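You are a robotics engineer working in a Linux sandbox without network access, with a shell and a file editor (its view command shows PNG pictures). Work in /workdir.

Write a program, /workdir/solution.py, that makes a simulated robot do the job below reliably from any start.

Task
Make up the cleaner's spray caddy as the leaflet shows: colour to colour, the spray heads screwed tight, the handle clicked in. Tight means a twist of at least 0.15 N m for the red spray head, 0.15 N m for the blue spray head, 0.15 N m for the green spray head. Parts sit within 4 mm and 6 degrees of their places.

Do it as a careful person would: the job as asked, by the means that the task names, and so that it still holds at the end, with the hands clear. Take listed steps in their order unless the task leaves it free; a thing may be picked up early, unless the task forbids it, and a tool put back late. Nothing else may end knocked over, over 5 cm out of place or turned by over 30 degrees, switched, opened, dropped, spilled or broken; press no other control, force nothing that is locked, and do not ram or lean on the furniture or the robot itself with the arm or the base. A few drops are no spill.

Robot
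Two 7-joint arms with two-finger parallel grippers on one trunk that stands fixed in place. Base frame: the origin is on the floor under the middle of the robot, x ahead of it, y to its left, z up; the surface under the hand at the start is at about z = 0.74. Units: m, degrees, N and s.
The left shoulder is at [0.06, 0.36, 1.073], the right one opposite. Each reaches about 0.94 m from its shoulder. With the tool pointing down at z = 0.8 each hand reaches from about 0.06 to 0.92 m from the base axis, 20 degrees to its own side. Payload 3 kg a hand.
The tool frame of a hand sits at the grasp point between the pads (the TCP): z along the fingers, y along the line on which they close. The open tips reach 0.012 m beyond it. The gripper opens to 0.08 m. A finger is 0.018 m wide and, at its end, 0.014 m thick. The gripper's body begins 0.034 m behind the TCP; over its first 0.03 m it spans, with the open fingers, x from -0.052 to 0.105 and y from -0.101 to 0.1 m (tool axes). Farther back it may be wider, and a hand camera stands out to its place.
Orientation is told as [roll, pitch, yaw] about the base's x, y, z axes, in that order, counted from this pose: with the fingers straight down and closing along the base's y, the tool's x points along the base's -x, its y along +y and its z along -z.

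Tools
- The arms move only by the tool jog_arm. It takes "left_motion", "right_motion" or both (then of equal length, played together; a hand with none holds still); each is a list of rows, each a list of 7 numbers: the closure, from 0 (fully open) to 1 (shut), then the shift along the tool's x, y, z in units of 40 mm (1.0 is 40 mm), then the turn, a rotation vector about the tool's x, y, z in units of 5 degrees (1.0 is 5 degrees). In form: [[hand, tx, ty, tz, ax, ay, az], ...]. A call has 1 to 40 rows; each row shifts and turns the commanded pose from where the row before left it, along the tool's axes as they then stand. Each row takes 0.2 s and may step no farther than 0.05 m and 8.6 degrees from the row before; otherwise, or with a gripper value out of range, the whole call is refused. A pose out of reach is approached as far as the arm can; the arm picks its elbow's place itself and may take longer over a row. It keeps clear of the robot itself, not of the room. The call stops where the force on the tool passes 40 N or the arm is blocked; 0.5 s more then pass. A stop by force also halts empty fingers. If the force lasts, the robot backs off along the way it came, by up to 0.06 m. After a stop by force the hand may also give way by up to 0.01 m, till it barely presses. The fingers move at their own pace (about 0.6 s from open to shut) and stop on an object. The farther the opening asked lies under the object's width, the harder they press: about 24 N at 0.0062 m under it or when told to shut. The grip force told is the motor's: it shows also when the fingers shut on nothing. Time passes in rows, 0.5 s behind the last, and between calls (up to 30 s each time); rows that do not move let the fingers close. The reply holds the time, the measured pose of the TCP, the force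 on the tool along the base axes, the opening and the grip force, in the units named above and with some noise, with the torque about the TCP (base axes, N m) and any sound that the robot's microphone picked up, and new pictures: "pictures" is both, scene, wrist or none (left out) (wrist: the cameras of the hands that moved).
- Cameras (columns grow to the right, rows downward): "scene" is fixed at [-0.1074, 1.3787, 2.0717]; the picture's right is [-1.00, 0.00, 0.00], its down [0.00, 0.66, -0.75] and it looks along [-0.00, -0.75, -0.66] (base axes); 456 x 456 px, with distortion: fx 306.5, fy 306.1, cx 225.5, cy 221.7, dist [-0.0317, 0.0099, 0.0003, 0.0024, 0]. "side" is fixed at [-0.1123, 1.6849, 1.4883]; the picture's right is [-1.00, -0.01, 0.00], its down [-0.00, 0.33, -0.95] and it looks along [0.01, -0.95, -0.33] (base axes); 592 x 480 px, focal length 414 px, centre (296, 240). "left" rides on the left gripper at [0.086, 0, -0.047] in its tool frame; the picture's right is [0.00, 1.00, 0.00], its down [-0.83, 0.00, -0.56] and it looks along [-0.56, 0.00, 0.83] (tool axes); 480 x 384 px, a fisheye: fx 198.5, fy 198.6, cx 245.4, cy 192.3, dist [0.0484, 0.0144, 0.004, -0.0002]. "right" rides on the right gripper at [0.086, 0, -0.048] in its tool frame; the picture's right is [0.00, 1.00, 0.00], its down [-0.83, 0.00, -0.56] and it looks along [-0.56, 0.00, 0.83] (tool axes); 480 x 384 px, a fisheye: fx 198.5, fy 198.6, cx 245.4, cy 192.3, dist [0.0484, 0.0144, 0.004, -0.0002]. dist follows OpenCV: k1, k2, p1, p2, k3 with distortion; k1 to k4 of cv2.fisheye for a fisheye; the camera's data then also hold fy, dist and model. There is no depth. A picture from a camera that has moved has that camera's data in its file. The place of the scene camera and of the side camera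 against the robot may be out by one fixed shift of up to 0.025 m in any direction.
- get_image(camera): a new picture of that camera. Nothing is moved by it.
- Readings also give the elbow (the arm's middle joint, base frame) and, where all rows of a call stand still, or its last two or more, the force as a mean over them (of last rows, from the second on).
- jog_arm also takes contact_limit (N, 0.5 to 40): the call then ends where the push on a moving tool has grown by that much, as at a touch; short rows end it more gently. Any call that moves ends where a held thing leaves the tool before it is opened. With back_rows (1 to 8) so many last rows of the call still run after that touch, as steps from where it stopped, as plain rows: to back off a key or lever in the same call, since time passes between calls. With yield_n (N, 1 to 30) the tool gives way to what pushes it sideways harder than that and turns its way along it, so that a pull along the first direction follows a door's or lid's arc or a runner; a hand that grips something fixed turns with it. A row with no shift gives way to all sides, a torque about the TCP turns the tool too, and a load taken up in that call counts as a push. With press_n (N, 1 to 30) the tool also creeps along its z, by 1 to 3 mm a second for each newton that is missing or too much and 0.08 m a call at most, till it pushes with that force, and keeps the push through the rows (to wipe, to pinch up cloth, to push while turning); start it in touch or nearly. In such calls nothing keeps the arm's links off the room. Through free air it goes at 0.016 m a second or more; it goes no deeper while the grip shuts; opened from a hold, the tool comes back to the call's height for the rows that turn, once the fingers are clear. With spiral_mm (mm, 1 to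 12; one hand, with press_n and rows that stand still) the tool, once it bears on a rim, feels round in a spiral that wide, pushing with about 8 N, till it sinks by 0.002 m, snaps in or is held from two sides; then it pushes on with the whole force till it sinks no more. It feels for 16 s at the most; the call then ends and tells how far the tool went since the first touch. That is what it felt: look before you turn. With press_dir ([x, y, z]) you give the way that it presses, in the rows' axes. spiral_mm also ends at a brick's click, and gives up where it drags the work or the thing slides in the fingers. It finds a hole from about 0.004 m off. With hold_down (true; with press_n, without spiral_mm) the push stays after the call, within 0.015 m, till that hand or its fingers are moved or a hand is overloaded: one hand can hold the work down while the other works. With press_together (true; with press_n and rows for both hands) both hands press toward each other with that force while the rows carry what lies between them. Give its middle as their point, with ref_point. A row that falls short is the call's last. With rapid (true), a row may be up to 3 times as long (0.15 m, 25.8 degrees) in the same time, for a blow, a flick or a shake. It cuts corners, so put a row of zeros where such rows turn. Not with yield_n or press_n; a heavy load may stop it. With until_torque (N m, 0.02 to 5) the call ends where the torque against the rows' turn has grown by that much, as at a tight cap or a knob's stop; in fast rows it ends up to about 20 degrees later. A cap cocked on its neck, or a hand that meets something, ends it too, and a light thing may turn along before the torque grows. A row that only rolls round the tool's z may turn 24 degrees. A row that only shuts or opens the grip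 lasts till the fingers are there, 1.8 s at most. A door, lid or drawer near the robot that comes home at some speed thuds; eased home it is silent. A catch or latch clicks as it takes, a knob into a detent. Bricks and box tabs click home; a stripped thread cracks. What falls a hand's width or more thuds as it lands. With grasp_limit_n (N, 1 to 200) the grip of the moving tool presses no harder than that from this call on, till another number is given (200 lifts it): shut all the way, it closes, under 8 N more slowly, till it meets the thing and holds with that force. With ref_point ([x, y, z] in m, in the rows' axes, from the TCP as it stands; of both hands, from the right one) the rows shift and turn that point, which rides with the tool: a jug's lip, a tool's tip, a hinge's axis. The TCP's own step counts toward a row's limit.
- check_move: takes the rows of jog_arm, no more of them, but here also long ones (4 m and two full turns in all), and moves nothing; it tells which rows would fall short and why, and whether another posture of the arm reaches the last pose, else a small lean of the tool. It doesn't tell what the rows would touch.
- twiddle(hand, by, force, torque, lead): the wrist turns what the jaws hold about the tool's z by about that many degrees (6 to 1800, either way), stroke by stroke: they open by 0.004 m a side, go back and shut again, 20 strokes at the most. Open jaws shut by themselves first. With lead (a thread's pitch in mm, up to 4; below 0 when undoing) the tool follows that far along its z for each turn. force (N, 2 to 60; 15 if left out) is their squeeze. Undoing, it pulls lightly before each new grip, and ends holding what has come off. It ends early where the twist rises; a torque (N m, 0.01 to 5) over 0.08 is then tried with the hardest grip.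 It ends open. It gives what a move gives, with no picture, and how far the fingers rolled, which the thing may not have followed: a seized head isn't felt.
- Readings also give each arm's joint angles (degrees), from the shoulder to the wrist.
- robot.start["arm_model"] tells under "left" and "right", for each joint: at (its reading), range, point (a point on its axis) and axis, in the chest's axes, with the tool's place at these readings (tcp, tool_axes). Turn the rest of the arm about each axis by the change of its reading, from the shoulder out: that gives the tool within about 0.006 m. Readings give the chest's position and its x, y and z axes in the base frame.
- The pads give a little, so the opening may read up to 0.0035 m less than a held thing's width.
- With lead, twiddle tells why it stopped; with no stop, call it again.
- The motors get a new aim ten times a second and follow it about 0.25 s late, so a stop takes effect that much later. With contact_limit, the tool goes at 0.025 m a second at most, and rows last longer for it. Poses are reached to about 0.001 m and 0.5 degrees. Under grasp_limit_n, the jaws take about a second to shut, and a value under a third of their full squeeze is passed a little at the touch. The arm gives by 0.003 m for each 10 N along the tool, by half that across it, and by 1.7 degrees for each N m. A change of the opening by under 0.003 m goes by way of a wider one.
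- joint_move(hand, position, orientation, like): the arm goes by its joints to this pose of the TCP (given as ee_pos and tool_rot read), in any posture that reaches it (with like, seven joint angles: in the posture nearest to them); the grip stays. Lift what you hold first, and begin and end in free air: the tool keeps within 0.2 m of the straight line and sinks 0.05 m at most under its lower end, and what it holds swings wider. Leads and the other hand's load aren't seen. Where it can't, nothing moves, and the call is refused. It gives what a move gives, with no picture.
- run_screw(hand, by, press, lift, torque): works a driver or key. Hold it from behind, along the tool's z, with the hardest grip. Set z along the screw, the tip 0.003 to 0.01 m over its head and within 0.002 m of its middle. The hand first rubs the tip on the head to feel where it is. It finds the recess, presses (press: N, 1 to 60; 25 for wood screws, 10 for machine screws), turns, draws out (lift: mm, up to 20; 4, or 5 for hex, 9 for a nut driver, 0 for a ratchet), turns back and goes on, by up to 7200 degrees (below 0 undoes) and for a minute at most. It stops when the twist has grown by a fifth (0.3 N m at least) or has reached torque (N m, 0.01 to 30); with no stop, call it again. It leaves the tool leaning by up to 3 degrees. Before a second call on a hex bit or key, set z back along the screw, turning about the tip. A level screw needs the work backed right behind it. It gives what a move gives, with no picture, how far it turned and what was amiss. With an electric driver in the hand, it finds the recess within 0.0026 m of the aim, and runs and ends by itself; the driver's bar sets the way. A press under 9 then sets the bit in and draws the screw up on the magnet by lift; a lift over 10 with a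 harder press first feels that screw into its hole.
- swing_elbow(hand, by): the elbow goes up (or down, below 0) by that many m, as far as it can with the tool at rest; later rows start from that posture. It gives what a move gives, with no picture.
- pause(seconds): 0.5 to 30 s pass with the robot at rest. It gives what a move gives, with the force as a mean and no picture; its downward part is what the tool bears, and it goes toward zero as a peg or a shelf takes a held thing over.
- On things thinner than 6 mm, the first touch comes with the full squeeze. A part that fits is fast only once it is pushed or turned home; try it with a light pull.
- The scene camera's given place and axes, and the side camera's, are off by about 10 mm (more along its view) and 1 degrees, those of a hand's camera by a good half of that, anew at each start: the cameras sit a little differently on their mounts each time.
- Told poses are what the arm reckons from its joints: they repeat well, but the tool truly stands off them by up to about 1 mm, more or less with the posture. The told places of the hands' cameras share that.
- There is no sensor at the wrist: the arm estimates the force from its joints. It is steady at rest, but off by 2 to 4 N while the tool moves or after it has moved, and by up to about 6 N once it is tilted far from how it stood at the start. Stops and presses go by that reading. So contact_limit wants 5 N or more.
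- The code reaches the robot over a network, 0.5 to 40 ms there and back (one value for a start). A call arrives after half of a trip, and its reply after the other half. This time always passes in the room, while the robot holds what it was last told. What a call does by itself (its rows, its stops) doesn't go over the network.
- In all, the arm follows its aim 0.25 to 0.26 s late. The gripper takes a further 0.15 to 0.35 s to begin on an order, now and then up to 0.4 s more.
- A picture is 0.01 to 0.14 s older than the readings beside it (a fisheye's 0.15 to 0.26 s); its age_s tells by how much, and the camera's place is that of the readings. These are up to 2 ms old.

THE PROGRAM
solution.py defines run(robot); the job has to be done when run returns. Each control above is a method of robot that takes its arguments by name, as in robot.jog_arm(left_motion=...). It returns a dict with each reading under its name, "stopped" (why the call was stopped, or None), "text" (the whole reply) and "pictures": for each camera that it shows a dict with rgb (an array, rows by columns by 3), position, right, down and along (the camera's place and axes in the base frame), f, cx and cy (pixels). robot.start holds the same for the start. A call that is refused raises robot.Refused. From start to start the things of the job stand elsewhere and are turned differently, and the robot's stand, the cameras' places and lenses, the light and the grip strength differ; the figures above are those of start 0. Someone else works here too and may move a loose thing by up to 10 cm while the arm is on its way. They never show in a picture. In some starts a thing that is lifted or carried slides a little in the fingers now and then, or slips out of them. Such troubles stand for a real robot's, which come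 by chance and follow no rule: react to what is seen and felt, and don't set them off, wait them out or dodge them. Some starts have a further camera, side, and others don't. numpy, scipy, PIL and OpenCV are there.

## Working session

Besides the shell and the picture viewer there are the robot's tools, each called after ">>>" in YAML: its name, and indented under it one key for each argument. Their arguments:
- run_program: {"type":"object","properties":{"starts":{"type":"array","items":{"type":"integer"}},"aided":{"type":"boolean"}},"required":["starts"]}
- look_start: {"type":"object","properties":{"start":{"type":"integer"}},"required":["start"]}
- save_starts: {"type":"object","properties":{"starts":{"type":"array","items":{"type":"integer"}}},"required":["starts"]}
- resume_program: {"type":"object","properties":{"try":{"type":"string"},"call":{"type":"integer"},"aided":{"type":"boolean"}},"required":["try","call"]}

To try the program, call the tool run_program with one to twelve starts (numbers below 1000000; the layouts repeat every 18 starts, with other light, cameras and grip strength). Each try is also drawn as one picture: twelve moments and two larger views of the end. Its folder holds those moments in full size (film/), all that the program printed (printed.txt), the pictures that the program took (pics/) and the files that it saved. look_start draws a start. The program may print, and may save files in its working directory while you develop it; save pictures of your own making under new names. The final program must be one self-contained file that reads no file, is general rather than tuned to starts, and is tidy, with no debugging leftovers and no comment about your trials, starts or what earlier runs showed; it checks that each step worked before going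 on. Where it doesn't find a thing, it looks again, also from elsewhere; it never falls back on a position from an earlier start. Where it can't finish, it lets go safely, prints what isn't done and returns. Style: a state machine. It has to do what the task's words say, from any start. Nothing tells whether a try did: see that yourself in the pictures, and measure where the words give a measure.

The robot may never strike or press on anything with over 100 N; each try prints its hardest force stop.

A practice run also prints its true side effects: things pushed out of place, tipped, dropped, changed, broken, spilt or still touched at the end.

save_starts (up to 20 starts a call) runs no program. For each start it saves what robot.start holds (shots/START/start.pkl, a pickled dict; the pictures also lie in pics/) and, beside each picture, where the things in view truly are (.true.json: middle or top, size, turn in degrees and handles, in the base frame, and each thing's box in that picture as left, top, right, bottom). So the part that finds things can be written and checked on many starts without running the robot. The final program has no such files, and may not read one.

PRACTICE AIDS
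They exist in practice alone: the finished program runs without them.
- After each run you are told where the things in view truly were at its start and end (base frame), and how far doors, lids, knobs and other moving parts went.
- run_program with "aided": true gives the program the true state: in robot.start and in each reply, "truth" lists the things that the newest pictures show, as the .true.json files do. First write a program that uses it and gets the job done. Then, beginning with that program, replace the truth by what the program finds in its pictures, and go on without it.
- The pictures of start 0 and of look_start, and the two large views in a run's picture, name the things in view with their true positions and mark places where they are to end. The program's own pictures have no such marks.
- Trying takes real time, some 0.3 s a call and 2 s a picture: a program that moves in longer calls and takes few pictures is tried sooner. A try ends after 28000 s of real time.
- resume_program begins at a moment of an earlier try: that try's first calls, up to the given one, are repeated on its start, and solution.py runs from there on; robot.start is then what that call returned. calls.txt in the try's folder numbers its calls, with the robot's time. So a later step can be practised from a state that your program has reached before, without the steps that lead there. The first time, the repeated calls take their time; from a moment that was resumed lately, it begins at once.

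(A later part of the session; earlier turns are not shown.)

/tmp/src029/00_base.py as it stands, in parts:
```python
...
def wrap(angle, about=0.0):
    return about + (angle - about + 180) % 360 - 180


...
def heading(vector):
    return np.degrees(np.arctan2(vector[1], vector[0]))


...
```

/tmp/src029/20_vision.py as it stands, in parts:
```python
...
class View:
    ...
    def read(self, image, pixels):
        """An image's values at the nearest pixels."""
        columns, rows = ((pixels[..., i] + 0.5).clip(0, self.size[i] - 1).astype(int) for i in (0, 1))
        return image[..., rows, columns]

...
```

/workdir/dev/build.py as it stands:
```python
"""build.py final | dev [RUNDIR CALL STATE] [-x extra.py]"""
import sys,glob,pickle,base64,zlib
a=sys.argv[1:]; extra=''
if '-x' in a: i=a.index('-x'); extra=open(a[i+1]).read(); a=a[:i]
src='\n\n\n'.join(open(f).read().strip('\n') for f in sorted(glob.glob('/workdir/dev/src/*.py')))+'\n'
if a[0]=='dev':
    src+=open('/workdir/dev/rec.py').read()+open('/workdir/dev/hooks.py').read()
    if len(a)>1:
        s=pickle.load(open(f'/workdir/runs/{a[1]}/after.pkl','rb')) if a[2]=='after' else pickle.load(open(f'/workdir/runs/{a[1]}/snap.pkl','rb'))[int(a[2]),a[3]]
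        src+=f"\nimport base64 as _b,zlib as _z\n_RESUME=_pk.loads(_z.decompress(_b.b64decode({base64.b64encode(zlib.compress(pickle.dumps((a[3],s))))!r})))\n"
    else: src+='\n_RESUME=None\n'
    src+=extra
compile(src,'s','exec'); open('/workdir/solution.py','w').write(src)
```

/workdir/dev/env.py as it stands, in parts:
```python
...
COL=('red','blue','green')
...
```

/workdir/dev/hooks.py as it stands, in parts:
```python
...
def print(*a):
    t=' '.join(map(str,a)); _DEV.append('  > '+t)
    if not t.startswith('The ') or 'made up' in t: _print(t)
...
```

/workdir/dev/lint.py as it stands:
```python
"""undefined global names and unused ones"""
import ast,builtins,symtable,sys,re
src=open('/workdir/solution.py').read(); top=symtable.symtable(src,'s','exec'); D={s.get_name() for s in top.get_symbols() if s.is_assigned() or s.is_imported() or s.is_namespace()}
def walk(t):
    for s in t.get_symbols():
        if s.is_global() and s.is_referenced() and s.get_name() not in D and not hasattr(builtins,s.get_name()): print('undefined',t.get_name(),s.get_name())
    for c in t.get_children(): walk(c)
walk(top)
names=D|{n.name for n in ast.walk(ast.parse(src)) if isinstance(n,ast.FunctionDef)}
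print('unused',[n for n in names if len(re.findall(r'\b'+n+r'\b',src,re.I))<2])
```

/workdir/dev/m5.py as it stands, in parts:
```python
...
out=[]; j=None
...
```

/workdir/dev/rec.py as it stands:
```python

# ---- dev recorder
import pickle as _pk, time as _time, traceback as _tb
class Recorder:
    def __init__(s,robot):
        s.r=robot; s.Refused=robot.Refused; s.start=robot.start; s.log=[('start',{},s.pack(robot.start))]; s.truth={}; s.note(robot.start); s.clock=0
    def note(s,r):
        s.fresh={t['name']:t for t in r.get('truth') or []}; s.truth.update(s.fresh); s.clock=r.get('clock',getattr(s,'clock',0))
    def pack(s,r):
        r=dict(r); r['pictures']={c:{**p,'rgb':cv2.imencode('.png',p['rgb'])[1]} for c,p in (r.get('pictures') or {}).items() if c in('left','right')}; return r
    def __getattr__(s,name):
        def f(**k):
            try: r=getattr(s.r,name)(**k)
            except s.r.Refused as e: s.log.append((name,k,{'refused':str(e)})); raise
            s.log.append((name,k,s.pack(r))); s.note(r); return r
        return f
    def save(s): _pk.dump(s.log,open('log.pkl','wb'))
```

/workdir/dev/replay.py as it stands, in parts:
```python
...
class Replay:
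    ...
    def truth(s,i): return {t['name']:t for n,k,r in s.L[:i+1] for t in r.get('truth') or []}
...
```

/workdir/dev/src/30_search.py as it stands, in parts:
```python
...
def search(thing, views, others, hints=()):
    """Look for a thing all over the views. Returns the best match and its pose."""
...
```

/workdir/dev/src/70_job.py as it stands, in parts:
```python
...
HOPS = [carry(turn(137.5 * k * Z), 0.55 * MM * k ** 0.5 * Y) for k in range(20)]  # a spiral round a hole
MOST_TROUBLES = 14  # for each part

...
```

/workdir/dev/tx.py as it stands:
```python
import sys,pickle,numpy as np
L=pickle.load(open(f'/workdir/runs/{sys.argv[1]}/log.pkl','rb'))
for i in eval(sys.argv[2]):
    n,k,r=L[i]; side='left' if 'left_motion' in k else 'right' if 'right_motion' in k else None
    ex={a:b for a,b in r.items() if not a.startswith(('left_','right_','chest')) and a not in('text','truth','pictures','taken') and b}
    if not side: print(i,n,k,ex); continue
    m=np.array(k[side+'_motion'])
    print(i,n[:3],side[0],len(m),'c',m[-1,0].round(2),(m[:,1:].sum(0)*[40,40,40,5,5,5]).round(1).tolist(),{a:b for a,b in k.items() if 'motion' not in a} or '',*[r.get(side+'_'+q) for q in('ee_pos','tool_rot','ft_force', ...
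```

```bash
cd /workdir/dev; python3 tx.py 031_start92 "[360,361,362,363,426,427,428,429,511,512,513,514,547,548,549]" | cut -c1-220; grep -h "plan .* w 74" -A3 ../runs/0{26,27,28,29,31}_start*/dev.txt | grep -c "plan "; for f in ../runs/0{28,29,31}_start*/dev.txt; do python3 - $f <<'E'
import sys,re
t=open(sys.argv[1]).read().split('\n'); out=[]; w=None
for l in t:
    m=re.search(r'PICK (.*)',l)
    if m: n=m.group(1)
    m=re.search(r'plan \w+ cost \S+ w (\d+)',l)
    if m: w=m.group(1); out.append(w)
    if '!!' in l and 'slipped' in l: out[-1]+='!'
if any('!' in o or o=='74' for o in out): print(sys.argv[1][8:19],' '.join(out))
E
done
```

```text
360 jog l 11 c 0.0 [0.0, 0.0, 45.0, 0.0, 0.0, 0.0] {'contact_limit': 10.5} [0.7115, 0.2781, 0.7616] [0.0, 15.0, -41.4] [0.8, -0.1, -0.9] [-0.07, -0.07, 0.07] 0.0797 [[200.0, -170.0]]
361 jog l 3 c 1.0 [0.0, 0.0, 0.0, 0.0, 0.0, 0.0]  [0.7116, 0.2781, 0.7616] [0.0, 15.0, -41.4] [0.8, 0.1, -0.7] [-0.05, -0.06, 0.09] 0.0735 [[200.0, -170.0]]
362 jog l 3 c 1.0 [6.5, 0.1, -24.1, 0.0, 0.0, 0.0]  [0.7115, 0.278, 0.7864] [0.0, 15.0, -41.4] [-0.1, -0.9, -1.9] [-0.02, -0.05, -0.07] 0.0735 [[200.0, -170.0]]
363 jog l 31 c 1.0 [153.5, 202.9, 23.5, 21.7, 0.1, -129.6]  [0.4409, 0.4504, 0.8071] [0.4, 15.0, 90.0] [0.8, 0.7, -1.2] [-0.32, -0.09, -0.13] 0.0 [('stopped', 'stopped in row 27 (left hand): the held thing left the tool;
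426 jog l 11 c 0.0 [0.1, -0.0, 45.0, 0.0, 0.0, 0.0] {'contact_limit': 10.5} [0.42, 0.457, 0.7579] [-0.2, 48.6, 151.6] [0.3, -0.3, 0.0] [-0.14, 0.06, -0.14] 0.0799 [[220.0, -120.0]]
427 jog l 3 c 1.0 [0.0, 0.0, 0.0, 0.0, 0.0, 0.0]  [0.42, 0.4568, 0.7576] [-0.1, 48.6, 151.5] [0.6, -0.7, -0.4] [-0.18, 0.15, -0.14] 0.0734 [[220.0, -120.0]]
428 jog l 3 c 1.0 [18.8, -0.1, -16.5, 0.0, 0.0, 0.0]  [0.4202, 0.4562, 0.7836] [-0.2, 48.6, 151.5] [1.0, -0.2, -1.4] [-0.05, 0.14, -0.19] 0.0734 [[220.0, -110.0]]
429 jog l 40 c 1.0 [150.3, -90.6, 33.1, -0.3, -56.4, 235.2]  [0.4245, 0.402, 0.8806] [-18.6, 23.7, 101.2] [-0.4, -2.1, -0.4] [0.03, -0.05, -0.13] 0.0 [('stopped', 'stopped in row 13 (left hand): the held thing left the t
511 jog l 10 c 0.0 [0.0, 0.0, 45.0, 0.0, 0.0, 0.0] {'contact_limit': 10.5} [0.6585, 0.268, 0.7583] [-0.4, 48.5, 45.1] [-0.7, -0.6, -0.2] [-0.39, -0.13, -0.04] 0.0797 [[270.0, -90.0]]
512 jog l 3 c 1.0 [0.0, 0.0, 0.0, 0.0, 0.0, 0.0]  [0.6585, 0.268, 0.7581] [-0.4, 48.5, 45.1] [-0.4, -0.9, -0.1] [-0.33, -0.06, -0.04] 0.0735 [[270.0, -90.0]]
513 jog l 3 c 1.0 [18.7, -0.0, -16.6, 0.0, 0.0, 0.0]  [0.6581, 0.2681, 0.7835] [-0.4, 48.5, 45.1] [-0.4, -1.0, -1.8] [-0.34, 0.06, -0.02] 0.0735 [[280.0, -90.0]]
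514 jog l 40 c 1.0 [307.1, -119.6, 41.8, -0.3, -73.2, 140.7]  [0.4398, 0.1755, 0.8171] [0.0, -48.0, -90.2] [-1.5, -0.3, -1.4] [-0.4, -0.05, 0.12] 0.0735 [[50.0, -270.0]]
547 jog l 3 c 1.0 [0.0, 0.0, 0.0, 0.0, 0.0, 0.0]  [0.6302, 0.2393, 0.7895] [-0.1, -0.1, -135.6] [-0.4, 0.5, 0.1] [-0.22, -0.16, 0.04] 0.0237 [[120.0, -280.0]]
548 jog l 3 c 1.0 [0.0, -0.0, -25.0, 0.0, 0.0, 0.0]  [0.6304, 0.2393, 0.8139] [-0.2, -0.1, -135.6] [0.4, -0.6, -1.8] [-0.05, -0.03, -0.17] 0.0237 [[120.0, -280.0]]
549 jog l 25 c 1.0 [-162.4, -62.3, -180.5, -0.1, -0.1, -78.3]  [0.5855, 0.1645, 1.0011] [0.2, 0.1, -99.0] [-0.1, -1.3, -0.4] [0.02, -0.02, -0.03] 0.0 [('stopped', 'stopped in row 14 (left hand): the held thing left the t
86
028_start65 52 52 52 11 11 11 24 74 74 24 74 24 18 8 25
028_start66 52 52 52 11 11 11 24 74 74 24 33 74 24 24! 24 18 8 25
028_start68 52 52 52 11 11 11 11 74 74 24 24 24 24 24 18 8 25
028_start69 52 52 52 11 11 11 24 74 24 24 18 8 25
028_start70 52 52 52 11 11 11 24 24! 74 24 74 24 18 8! 25 25
028_start71 52 52 52 11 11 11 24 24! 33 33 74 24 24 18 8 25
028_start72 52 52 52 11 11 11 24 24 74 24 24 74 24 18 8 25
028_start74 52 52 52 11 11 11 24 24 74 74 24 24 18 8 25
028_start75 52 52 52 11 11 11 24 24! 24 24! 33 74 74 24 18 8 25
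029_start77 52 52 52 11 11 11 24 74 74 24 24 24 24 24 24
029_start78 52 52! 52 52 52 11 11 11 74 74! 74 74 24 24 24 18! 8 8 25
029_start80 52 52 52 11 11 11 24 74 24 24 18 8 25
029_start81 52 52 52 11 11 11 74 24! 24 24 24 24! 24 18 8! 22 22 25
029_start82 52 52 52 11 11 11 74 24 24 24 18 8 8 25
029_start83 52 52 52 11 11! 17 11 11 24 74 74 24! 74 24 74 24 18 8 25
029_start84 52 52 52 11 11 11 24 74 74 24 24 33 74 24 18 8 25
029_start85 52 52 52 11 11 11 24 24 24 24! 74 24 18 8 25
029_start86 52 52 52 11 11 11 11 74 74 24 24 24 18 8 25
029_start87 52 52 52 11 11 11 24 74 24 24 18 8 25
031_start88 52 52 52 11 11 11 24 24 74 24 18 8 25
031_start89 52 52 52! 52 11 11 11 24 24 24 18 8 25
031_start90 52 52 52 11 11 11 24 24 74 24 24 18 8 25
031_start92 52 52 52 11 11 11 24 24 24 74! 74! 33 74 74 24!
031_start95 52 52 52 11 11 11 24 74 74 24 24 18 8 25
031_start96 52 52 52 11 11 11 74 74 24 24 24 18 8 25
031_start97 52 52 52 11 11 11 24 74 24 24 24 18 8 25
031_start98 52 52 52 11 11 11 24 74 74 24 74 24 24 18! 8 25
031_start99 52 52 52 11 11 11 74 24 24 24 24 18 8 8 25
```

```bash
cd /workdir/dev; grep -n "PUT_IN blue spray" -A50 ../runs/031_start91/dev.txt | cut -c1-150 | sed 's/blue spray head//; s/\[[-0. ]*\] \[0. 0. 0.\]//' | head -56; grep "red spray head" ../runs/031_start97/dev.txt | tail -22 | grep -v SCREW | cut -c1-150
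```

```text
127:[313 627.0s] PUT_IN 
128-  grip [315] [ 0.1  0.1 -0.1] [-0.1 -0.  -0.1]  err [0.3 0.4 0.1] tilt 0.0/0 yaw -27.1/-27.0 foot 0.944
129-  grip [317]   err [ 0.6 -0.1  0.5] tilt 0.0/0 yaw -27.1/-27.0 foot 0.92
130-  push [319] 39.3 went 30.7 hit True z 0.9278 F [0.3, -0.1, 0.2]
131-  grip [321]   err [0.6 0.6 0.3] tilt 0.3/0 yaw -27.1/-27.0 foot 0.879
132-  push [323] 12.6 went 4.2 hit True z 0.9278 F [0.6, 0.4, 1.5]
133-  grip [325]   err [ 0.7 -0.   0.2] tilt 0.3/0 yaw -27.6/-28.0 foot 0.879
134-  push [327] 12.6 went 4.3 hit True z 0.9278 F [-0.2, 0.2, 0.2]
135-  grip [329]   err [0.7 0.5 0.2] tilt 0.3/0 yaw -27.6/-28.0 foot 0.879
136-  push [331] 12.6 went 4.4 hit True z 0.9275 F [-0.3, 1.5, -0.2]
137-  grip [333]   err [ 1.5  0.6 -0.1] tilt 0.2/0 yaw -27.6/-27.0 foot 0.879
138-  push [335] 12.3 went 4.2 hit True z 0.9279 F [0.7, 0.4, 0.3]
139-  grip [337]   err [-0.2  0.4  0.3] tilt 0.1/0 yaw -27.6/-27.0 foot 0.879
140-  push [339] 12.7 went 4.2 hit True z 0.9280 F [-0.7, 0.7, 0.4]
141-  grip [341]   err [ 0.4 -0.3  0.5] tilt 0.1/0 yaw -27.6/-28.0 foot 0.879
142-  push [343] 12.8 went 3.2 hit True z 0.9280 F [-0.2, 1.5, 1.1]
143-  grip [345]   err [-0.1 -0.3  0.5] tilt 0.1/0 yaw -27.6/-28.0 foot 0.879
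144-  push [347] 12.8 went 3.9 hit True z 0.9281 F [-0.7, 1.2, 1.4]
145-  grip [349]   err [ 0.1 -0.1  0.6] tilt 0.2/0 yaw -27.6/-28.0 foot 0.879
146-  push [351] 12.9 went 2.6 hit True z 0.9297 F [0.2, 0.1, -0.7]
147-  grip [353]   err [ 1.9 -1.2  1.2] tilt 0.3/0 yaw -27.6/-27.0 foot 0.88
148-  push [355] 14.5 went 3.8 hit True z 0.9298 F [-1.5, 0.2, 0.8]
149-  grip [357]   err [1.1 0.4 0.3] tilt 0.2/0 yaw -27.5/-27.0 foot 0.881
150-  push [359] 14.6 went 4.2 hit True z 0.9297 F [-0.2, 0.4, -0.3]
151-  grip [361]   err [0.3 0.4 0.2] tilt 0.2/0 yaw -27.5/-27.0 foot 0.881
152-  push [363] 14.5 went 3.8 hit True z 0.9299 F [-0.1, 1.6, 1.2]
153-  grip [365]   err [0.2 0.  0.4] tilt 0.2/0 yaw -27.5/-27.0 foot 0.881
154-  push [367] 14.7 went 3.8 hit True z 0.9299 F [-0.4, 0.5, 0.1]
155-  grip [369]   err [-0.   0.3  0.4] tilt 0.2/0 yaw -27.5/-28.0 foot 0.881
156-  push [371] 14.7 went 5.7 hit True z 0.9280 F [-0.3, 1.0, 0.9]
157-  grip [373]   err [1.8 0.5 0.5] tilt 0.2/0 yaw -27.5/-28.0 foot 0.879
158-  push [375] 12.8 went 2.1 hit True z 0.9298 F [-0.4, 0.5, 0.4]
159-  grip [377]   err [0.3 0.5 0.3] tilt 0.2/0 yaw -27.5/-28.0 foot 0.881
160-  push [379] 14.6 went 4.1 hit True z 0.9297 F [0.1, 0.2, -0.1]
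161-  grip [381]   err [-0.1  0.7  0.2] tilt 0.2/0 yaw -27.5/-28.0 foot 0.881
162-  push [383] 14.5 went 6.0 hit True z 0.9281 F [-0.4, 1.0, 1.7]
163-  grip [385]   err [0.8 0.7 0.6] tilt 0.2/0 yaw -27.5/-28.0 foot 0.879
164-  push [387] 12.9 went 2.1 hit True z 0.9297 F [-1.2, 0.4, 0.4]
165-  grip [389]   err [0.6 0.8 0.2] tilt 0.2/0 yaw -27.5/-28.0 foot 0.881
166-  push [391] 14.5 went 4.2 hit True z 0.9298 F [0.0, -0.6, -0.8]
167-  grip [393]   err [0.7 0.2 0.3] tilt 0.2/0 yaw -27.5/-28.0 foot 0.881
168-  push [395] 14.6 went 3.2 hit True z 0.9299 F [-0.9, -0.6, -0.1]
169-  grip [397]   err [ 0.7 -0.1  0.4] tilt 0.2/0 yaw -27.5/-28.0 foot 0.881
170-  !! [397] the  does not go in
171-    err [ 0.7 -0.1  0.4] tilt 0.2/0 yaw -27.5/-28.0 foot 0.881
172-  > PUT_IN: the  does not go in
173-[397 713.9s] RECOVER 
174-    err [0.3 0.4 0.1] tilt 0.2/0 yaw -27.5/-28.0 foot 0.93
175:[398 715.6s] PUT_IN 
176-  grip [400] [ 0.1  0.  -0.1] [ 0. -0. -0.]  err [0.7 0.2 0.5] tilt 0.2/0 yaw -27.5/-28.0 foot 0.945
177-  grip [402]   err [0.2 0.3 0.5] tilt 0.2/0 yaw -27.5/-28.0 foot 0.92
178-  push [404] 40.0 went 31.6 hit True z 0.9275 F [-0.9, 1.0, -0.5]
179-  grip [406]   err [-0.3  0.6  0. ] tilt 0.2/0 yaw -27.5/-28.0 foot 0.879
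180-  push [408] 12.3 went 11.8 hit False z 0.9199 F [-0.3, 0.7, 4.2]
181-  > The  is in.
182-    err [0.4 0.8 0.9] tilt 0.7/0 yaw -27.1/-28.0 foot 0.871
   red spray head err [-1.   1.   0.1] tilt 0.0/0 yaw 135.0/135.0 foot 0.74
[264 553.0s] PICK red spray head
   red spray head err [-0.5 -0.2 -0.2] tilt 0.1/0 yaw 134.6/135.0 foot 0.765
[279 580.6s] PUT_IN red spray head
  grip [282] [-0.1 -0.   0.1] [-0.1  0.  -0.2] red spray head err [-0.5  0.4  0.6] tilt 0.2/0 yaw 73.7/74.0 foot 0.944
  grip [285] [-0.  0.  0.] [0. 0. 0.] red spray head err [0.1 0.5 0.6] tilt 0.2/0 yaw 73.7/74.0 foot 0.919
  > The red spray head is in.
   red spray head err [-0.1  0.1  0.5] tilt 0.3/0 yaw 74.0/74.0 foot 0.871
   red spray head err [-0.7 -0.8  0. ] tilt 0.3/0 yaw -80.2/-80.0 foot 0.87
   red spray head err [-0.2  0.9  0.3] tilt 0.5/0 yaw 100.0/100.0 foot 0.868
   red spray head err [ 0.7 -0.7 -0.4] tilt 0.4/0 yaw -79.5/-80.0 foot 0.867
   red spray head err [ 0.1  1.1 -0.1] tilt 0.2/0 yaw 100.3/100.0 foot 0.865
   red spray head err [ 0.5  1.4 -0.1] tilt 0.2/0 yaw 87.6/87.0 foot 0.865
  > The red spray head is tight: 0.69 N m after 741 degrees.
   red spray head err [0.8 1.4 0.2] tilt 0.4/0 yaw 53.0/54.0 foot 0.865
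   red spray head err [-0.5  0.4  0.3] tilt 0.6/0 yaw 54.4/54.0 foot 0.865
```

```bash
cd /workdir/dev; cat > m6.py <<'E'
"""final head yaw against bottle yaw at set-down; hops"""
from replay import *
out=[]
for d in sorted(glob.glob('/workdir/runs/029_start*')+glob.glob('/workdir/runs/03[1-9]_start*')):
    run=d.split('/')[-1]
    try: R=Replay(run)
    except Exception: continue
    ks=sorted(R.S,key=lambda k:(k[0],k[1]!='choose')); E=R.truth(len(R.L))
    if not E: continue
    for n,c in enumerate(COL):
        sc=[(k0,k) for k0,_,k in zip(ks,ks[1:],ks[2:]) if k[1]=='screw' and R.S[k]['part']==6+n and k0[1]=='put_in']
        if not sc: continue
        k0,k=sc[-1]; s=R.S[k]; T=R.truth(k[0]); q=lambda a:(a+45)%90-45
        cy=heading(s['caddy'][:3,0])
        hops=sum('contact_limit' in R.L[i][1] for i in range(k0[0],k[0]))
        out.append((wrap(E[c+' spray head']['yaw']-E['spray caddy']['yaw']),q(T[c+' label bottle']['yaw']-T['spray caddy']['yaw']),q(heading(s['parts'][n]['pose'][:3,0])-cy),wrap(T[c+' spray head']['yaw']-T['spray caddy']['yaw']),hops))
O=np.array(out); print(len(O),O.mean(0),O.std(0)); print(np.corrcoef(O.T)[:3]); print(np.sort(O[:,0])); print(np.sort(O[:,4]))
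print('res',np.std(O[:,0]+O[:,2]),np.std(O[:,0]+O[:,1]),np.std(O[:,0]+O[:,1]-O[:,3]), np.sort(O[:,0]+O[:,2])[[0,1,2,-3,-2,-1]], np.mean(O[:,0]+O[:,2]))
E
python3 m6.py
```

```text
69 [-0.28 -0.04 -0.03 16.01  1.9 ] [1.18 0.27 0.35 0.43 1.63]
[[ 1.   -0.04  0.14  0.01  0.1 ]
 [-0.04  1.    0.23  0.26  0.09]
 [ 0.14  0.23  1.    0.05  0.07]]
[-4. -3. -3. -2. -2. -2. -2. -2. -1. -1. -1. -1. -1. -1. -1. -1. -1. -1. -1. -1. -1. -1. -1. -1. -1. -1.  0.  0.  0.  0.  0.  0.  0.  0.  0.  0.  0.  0.  0.  0.  0.  0.
  0.  0.  0.  0.  0.  0.  0.  0.  0.  0.  0.  0.  1.  1.  1.  1.  1.  1.  1.  1.  1.  1.  1.  1.  2.  2.  3.]
[ 1.  1.  1.  1.  1.  1.  1.  1.  1.  1.  1.  1.  1.  1.  1.  1.  1.  1.  1.  1.  1.  1.  1.  1.  1.  1.  1.  1.  1.  1.  1.  1.  1.  1.  1.  1.  1.  1.  1.  1.  1.  1.
  1.  1.  2.  2.  2.  2.  2.  2.  2.  2.  2.  3.  3.  3.  3.  3.  3.  3.  3.  4.  4.  5.  5.  5.  6.  6. 10.]
res 1.273209662759789 1.1977364354431528 1.2472191289246473 [-4.36 -2.97 -2.69  2.17  2.69  3.21] -0.304562468231505
```

```bash
cd /workdir/dev; sed -i 's/^MOST_TROUBLES = 14/MOST_TROUBLES = 24/' src/70_job.py; cp -r src /tmp/src032; python3 build.py final; python3 lint.py; awk 'length>110' ../solution.py; grep -n "open(\|pickle\|truth" ../solution.py; wc ../solution.py; md5sum ../solution.py
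```

```text
unused []
  2198  12800 105797 ../solution.py
0fa47e99df84a727be807c246ab01bb9  ../solution.py
```

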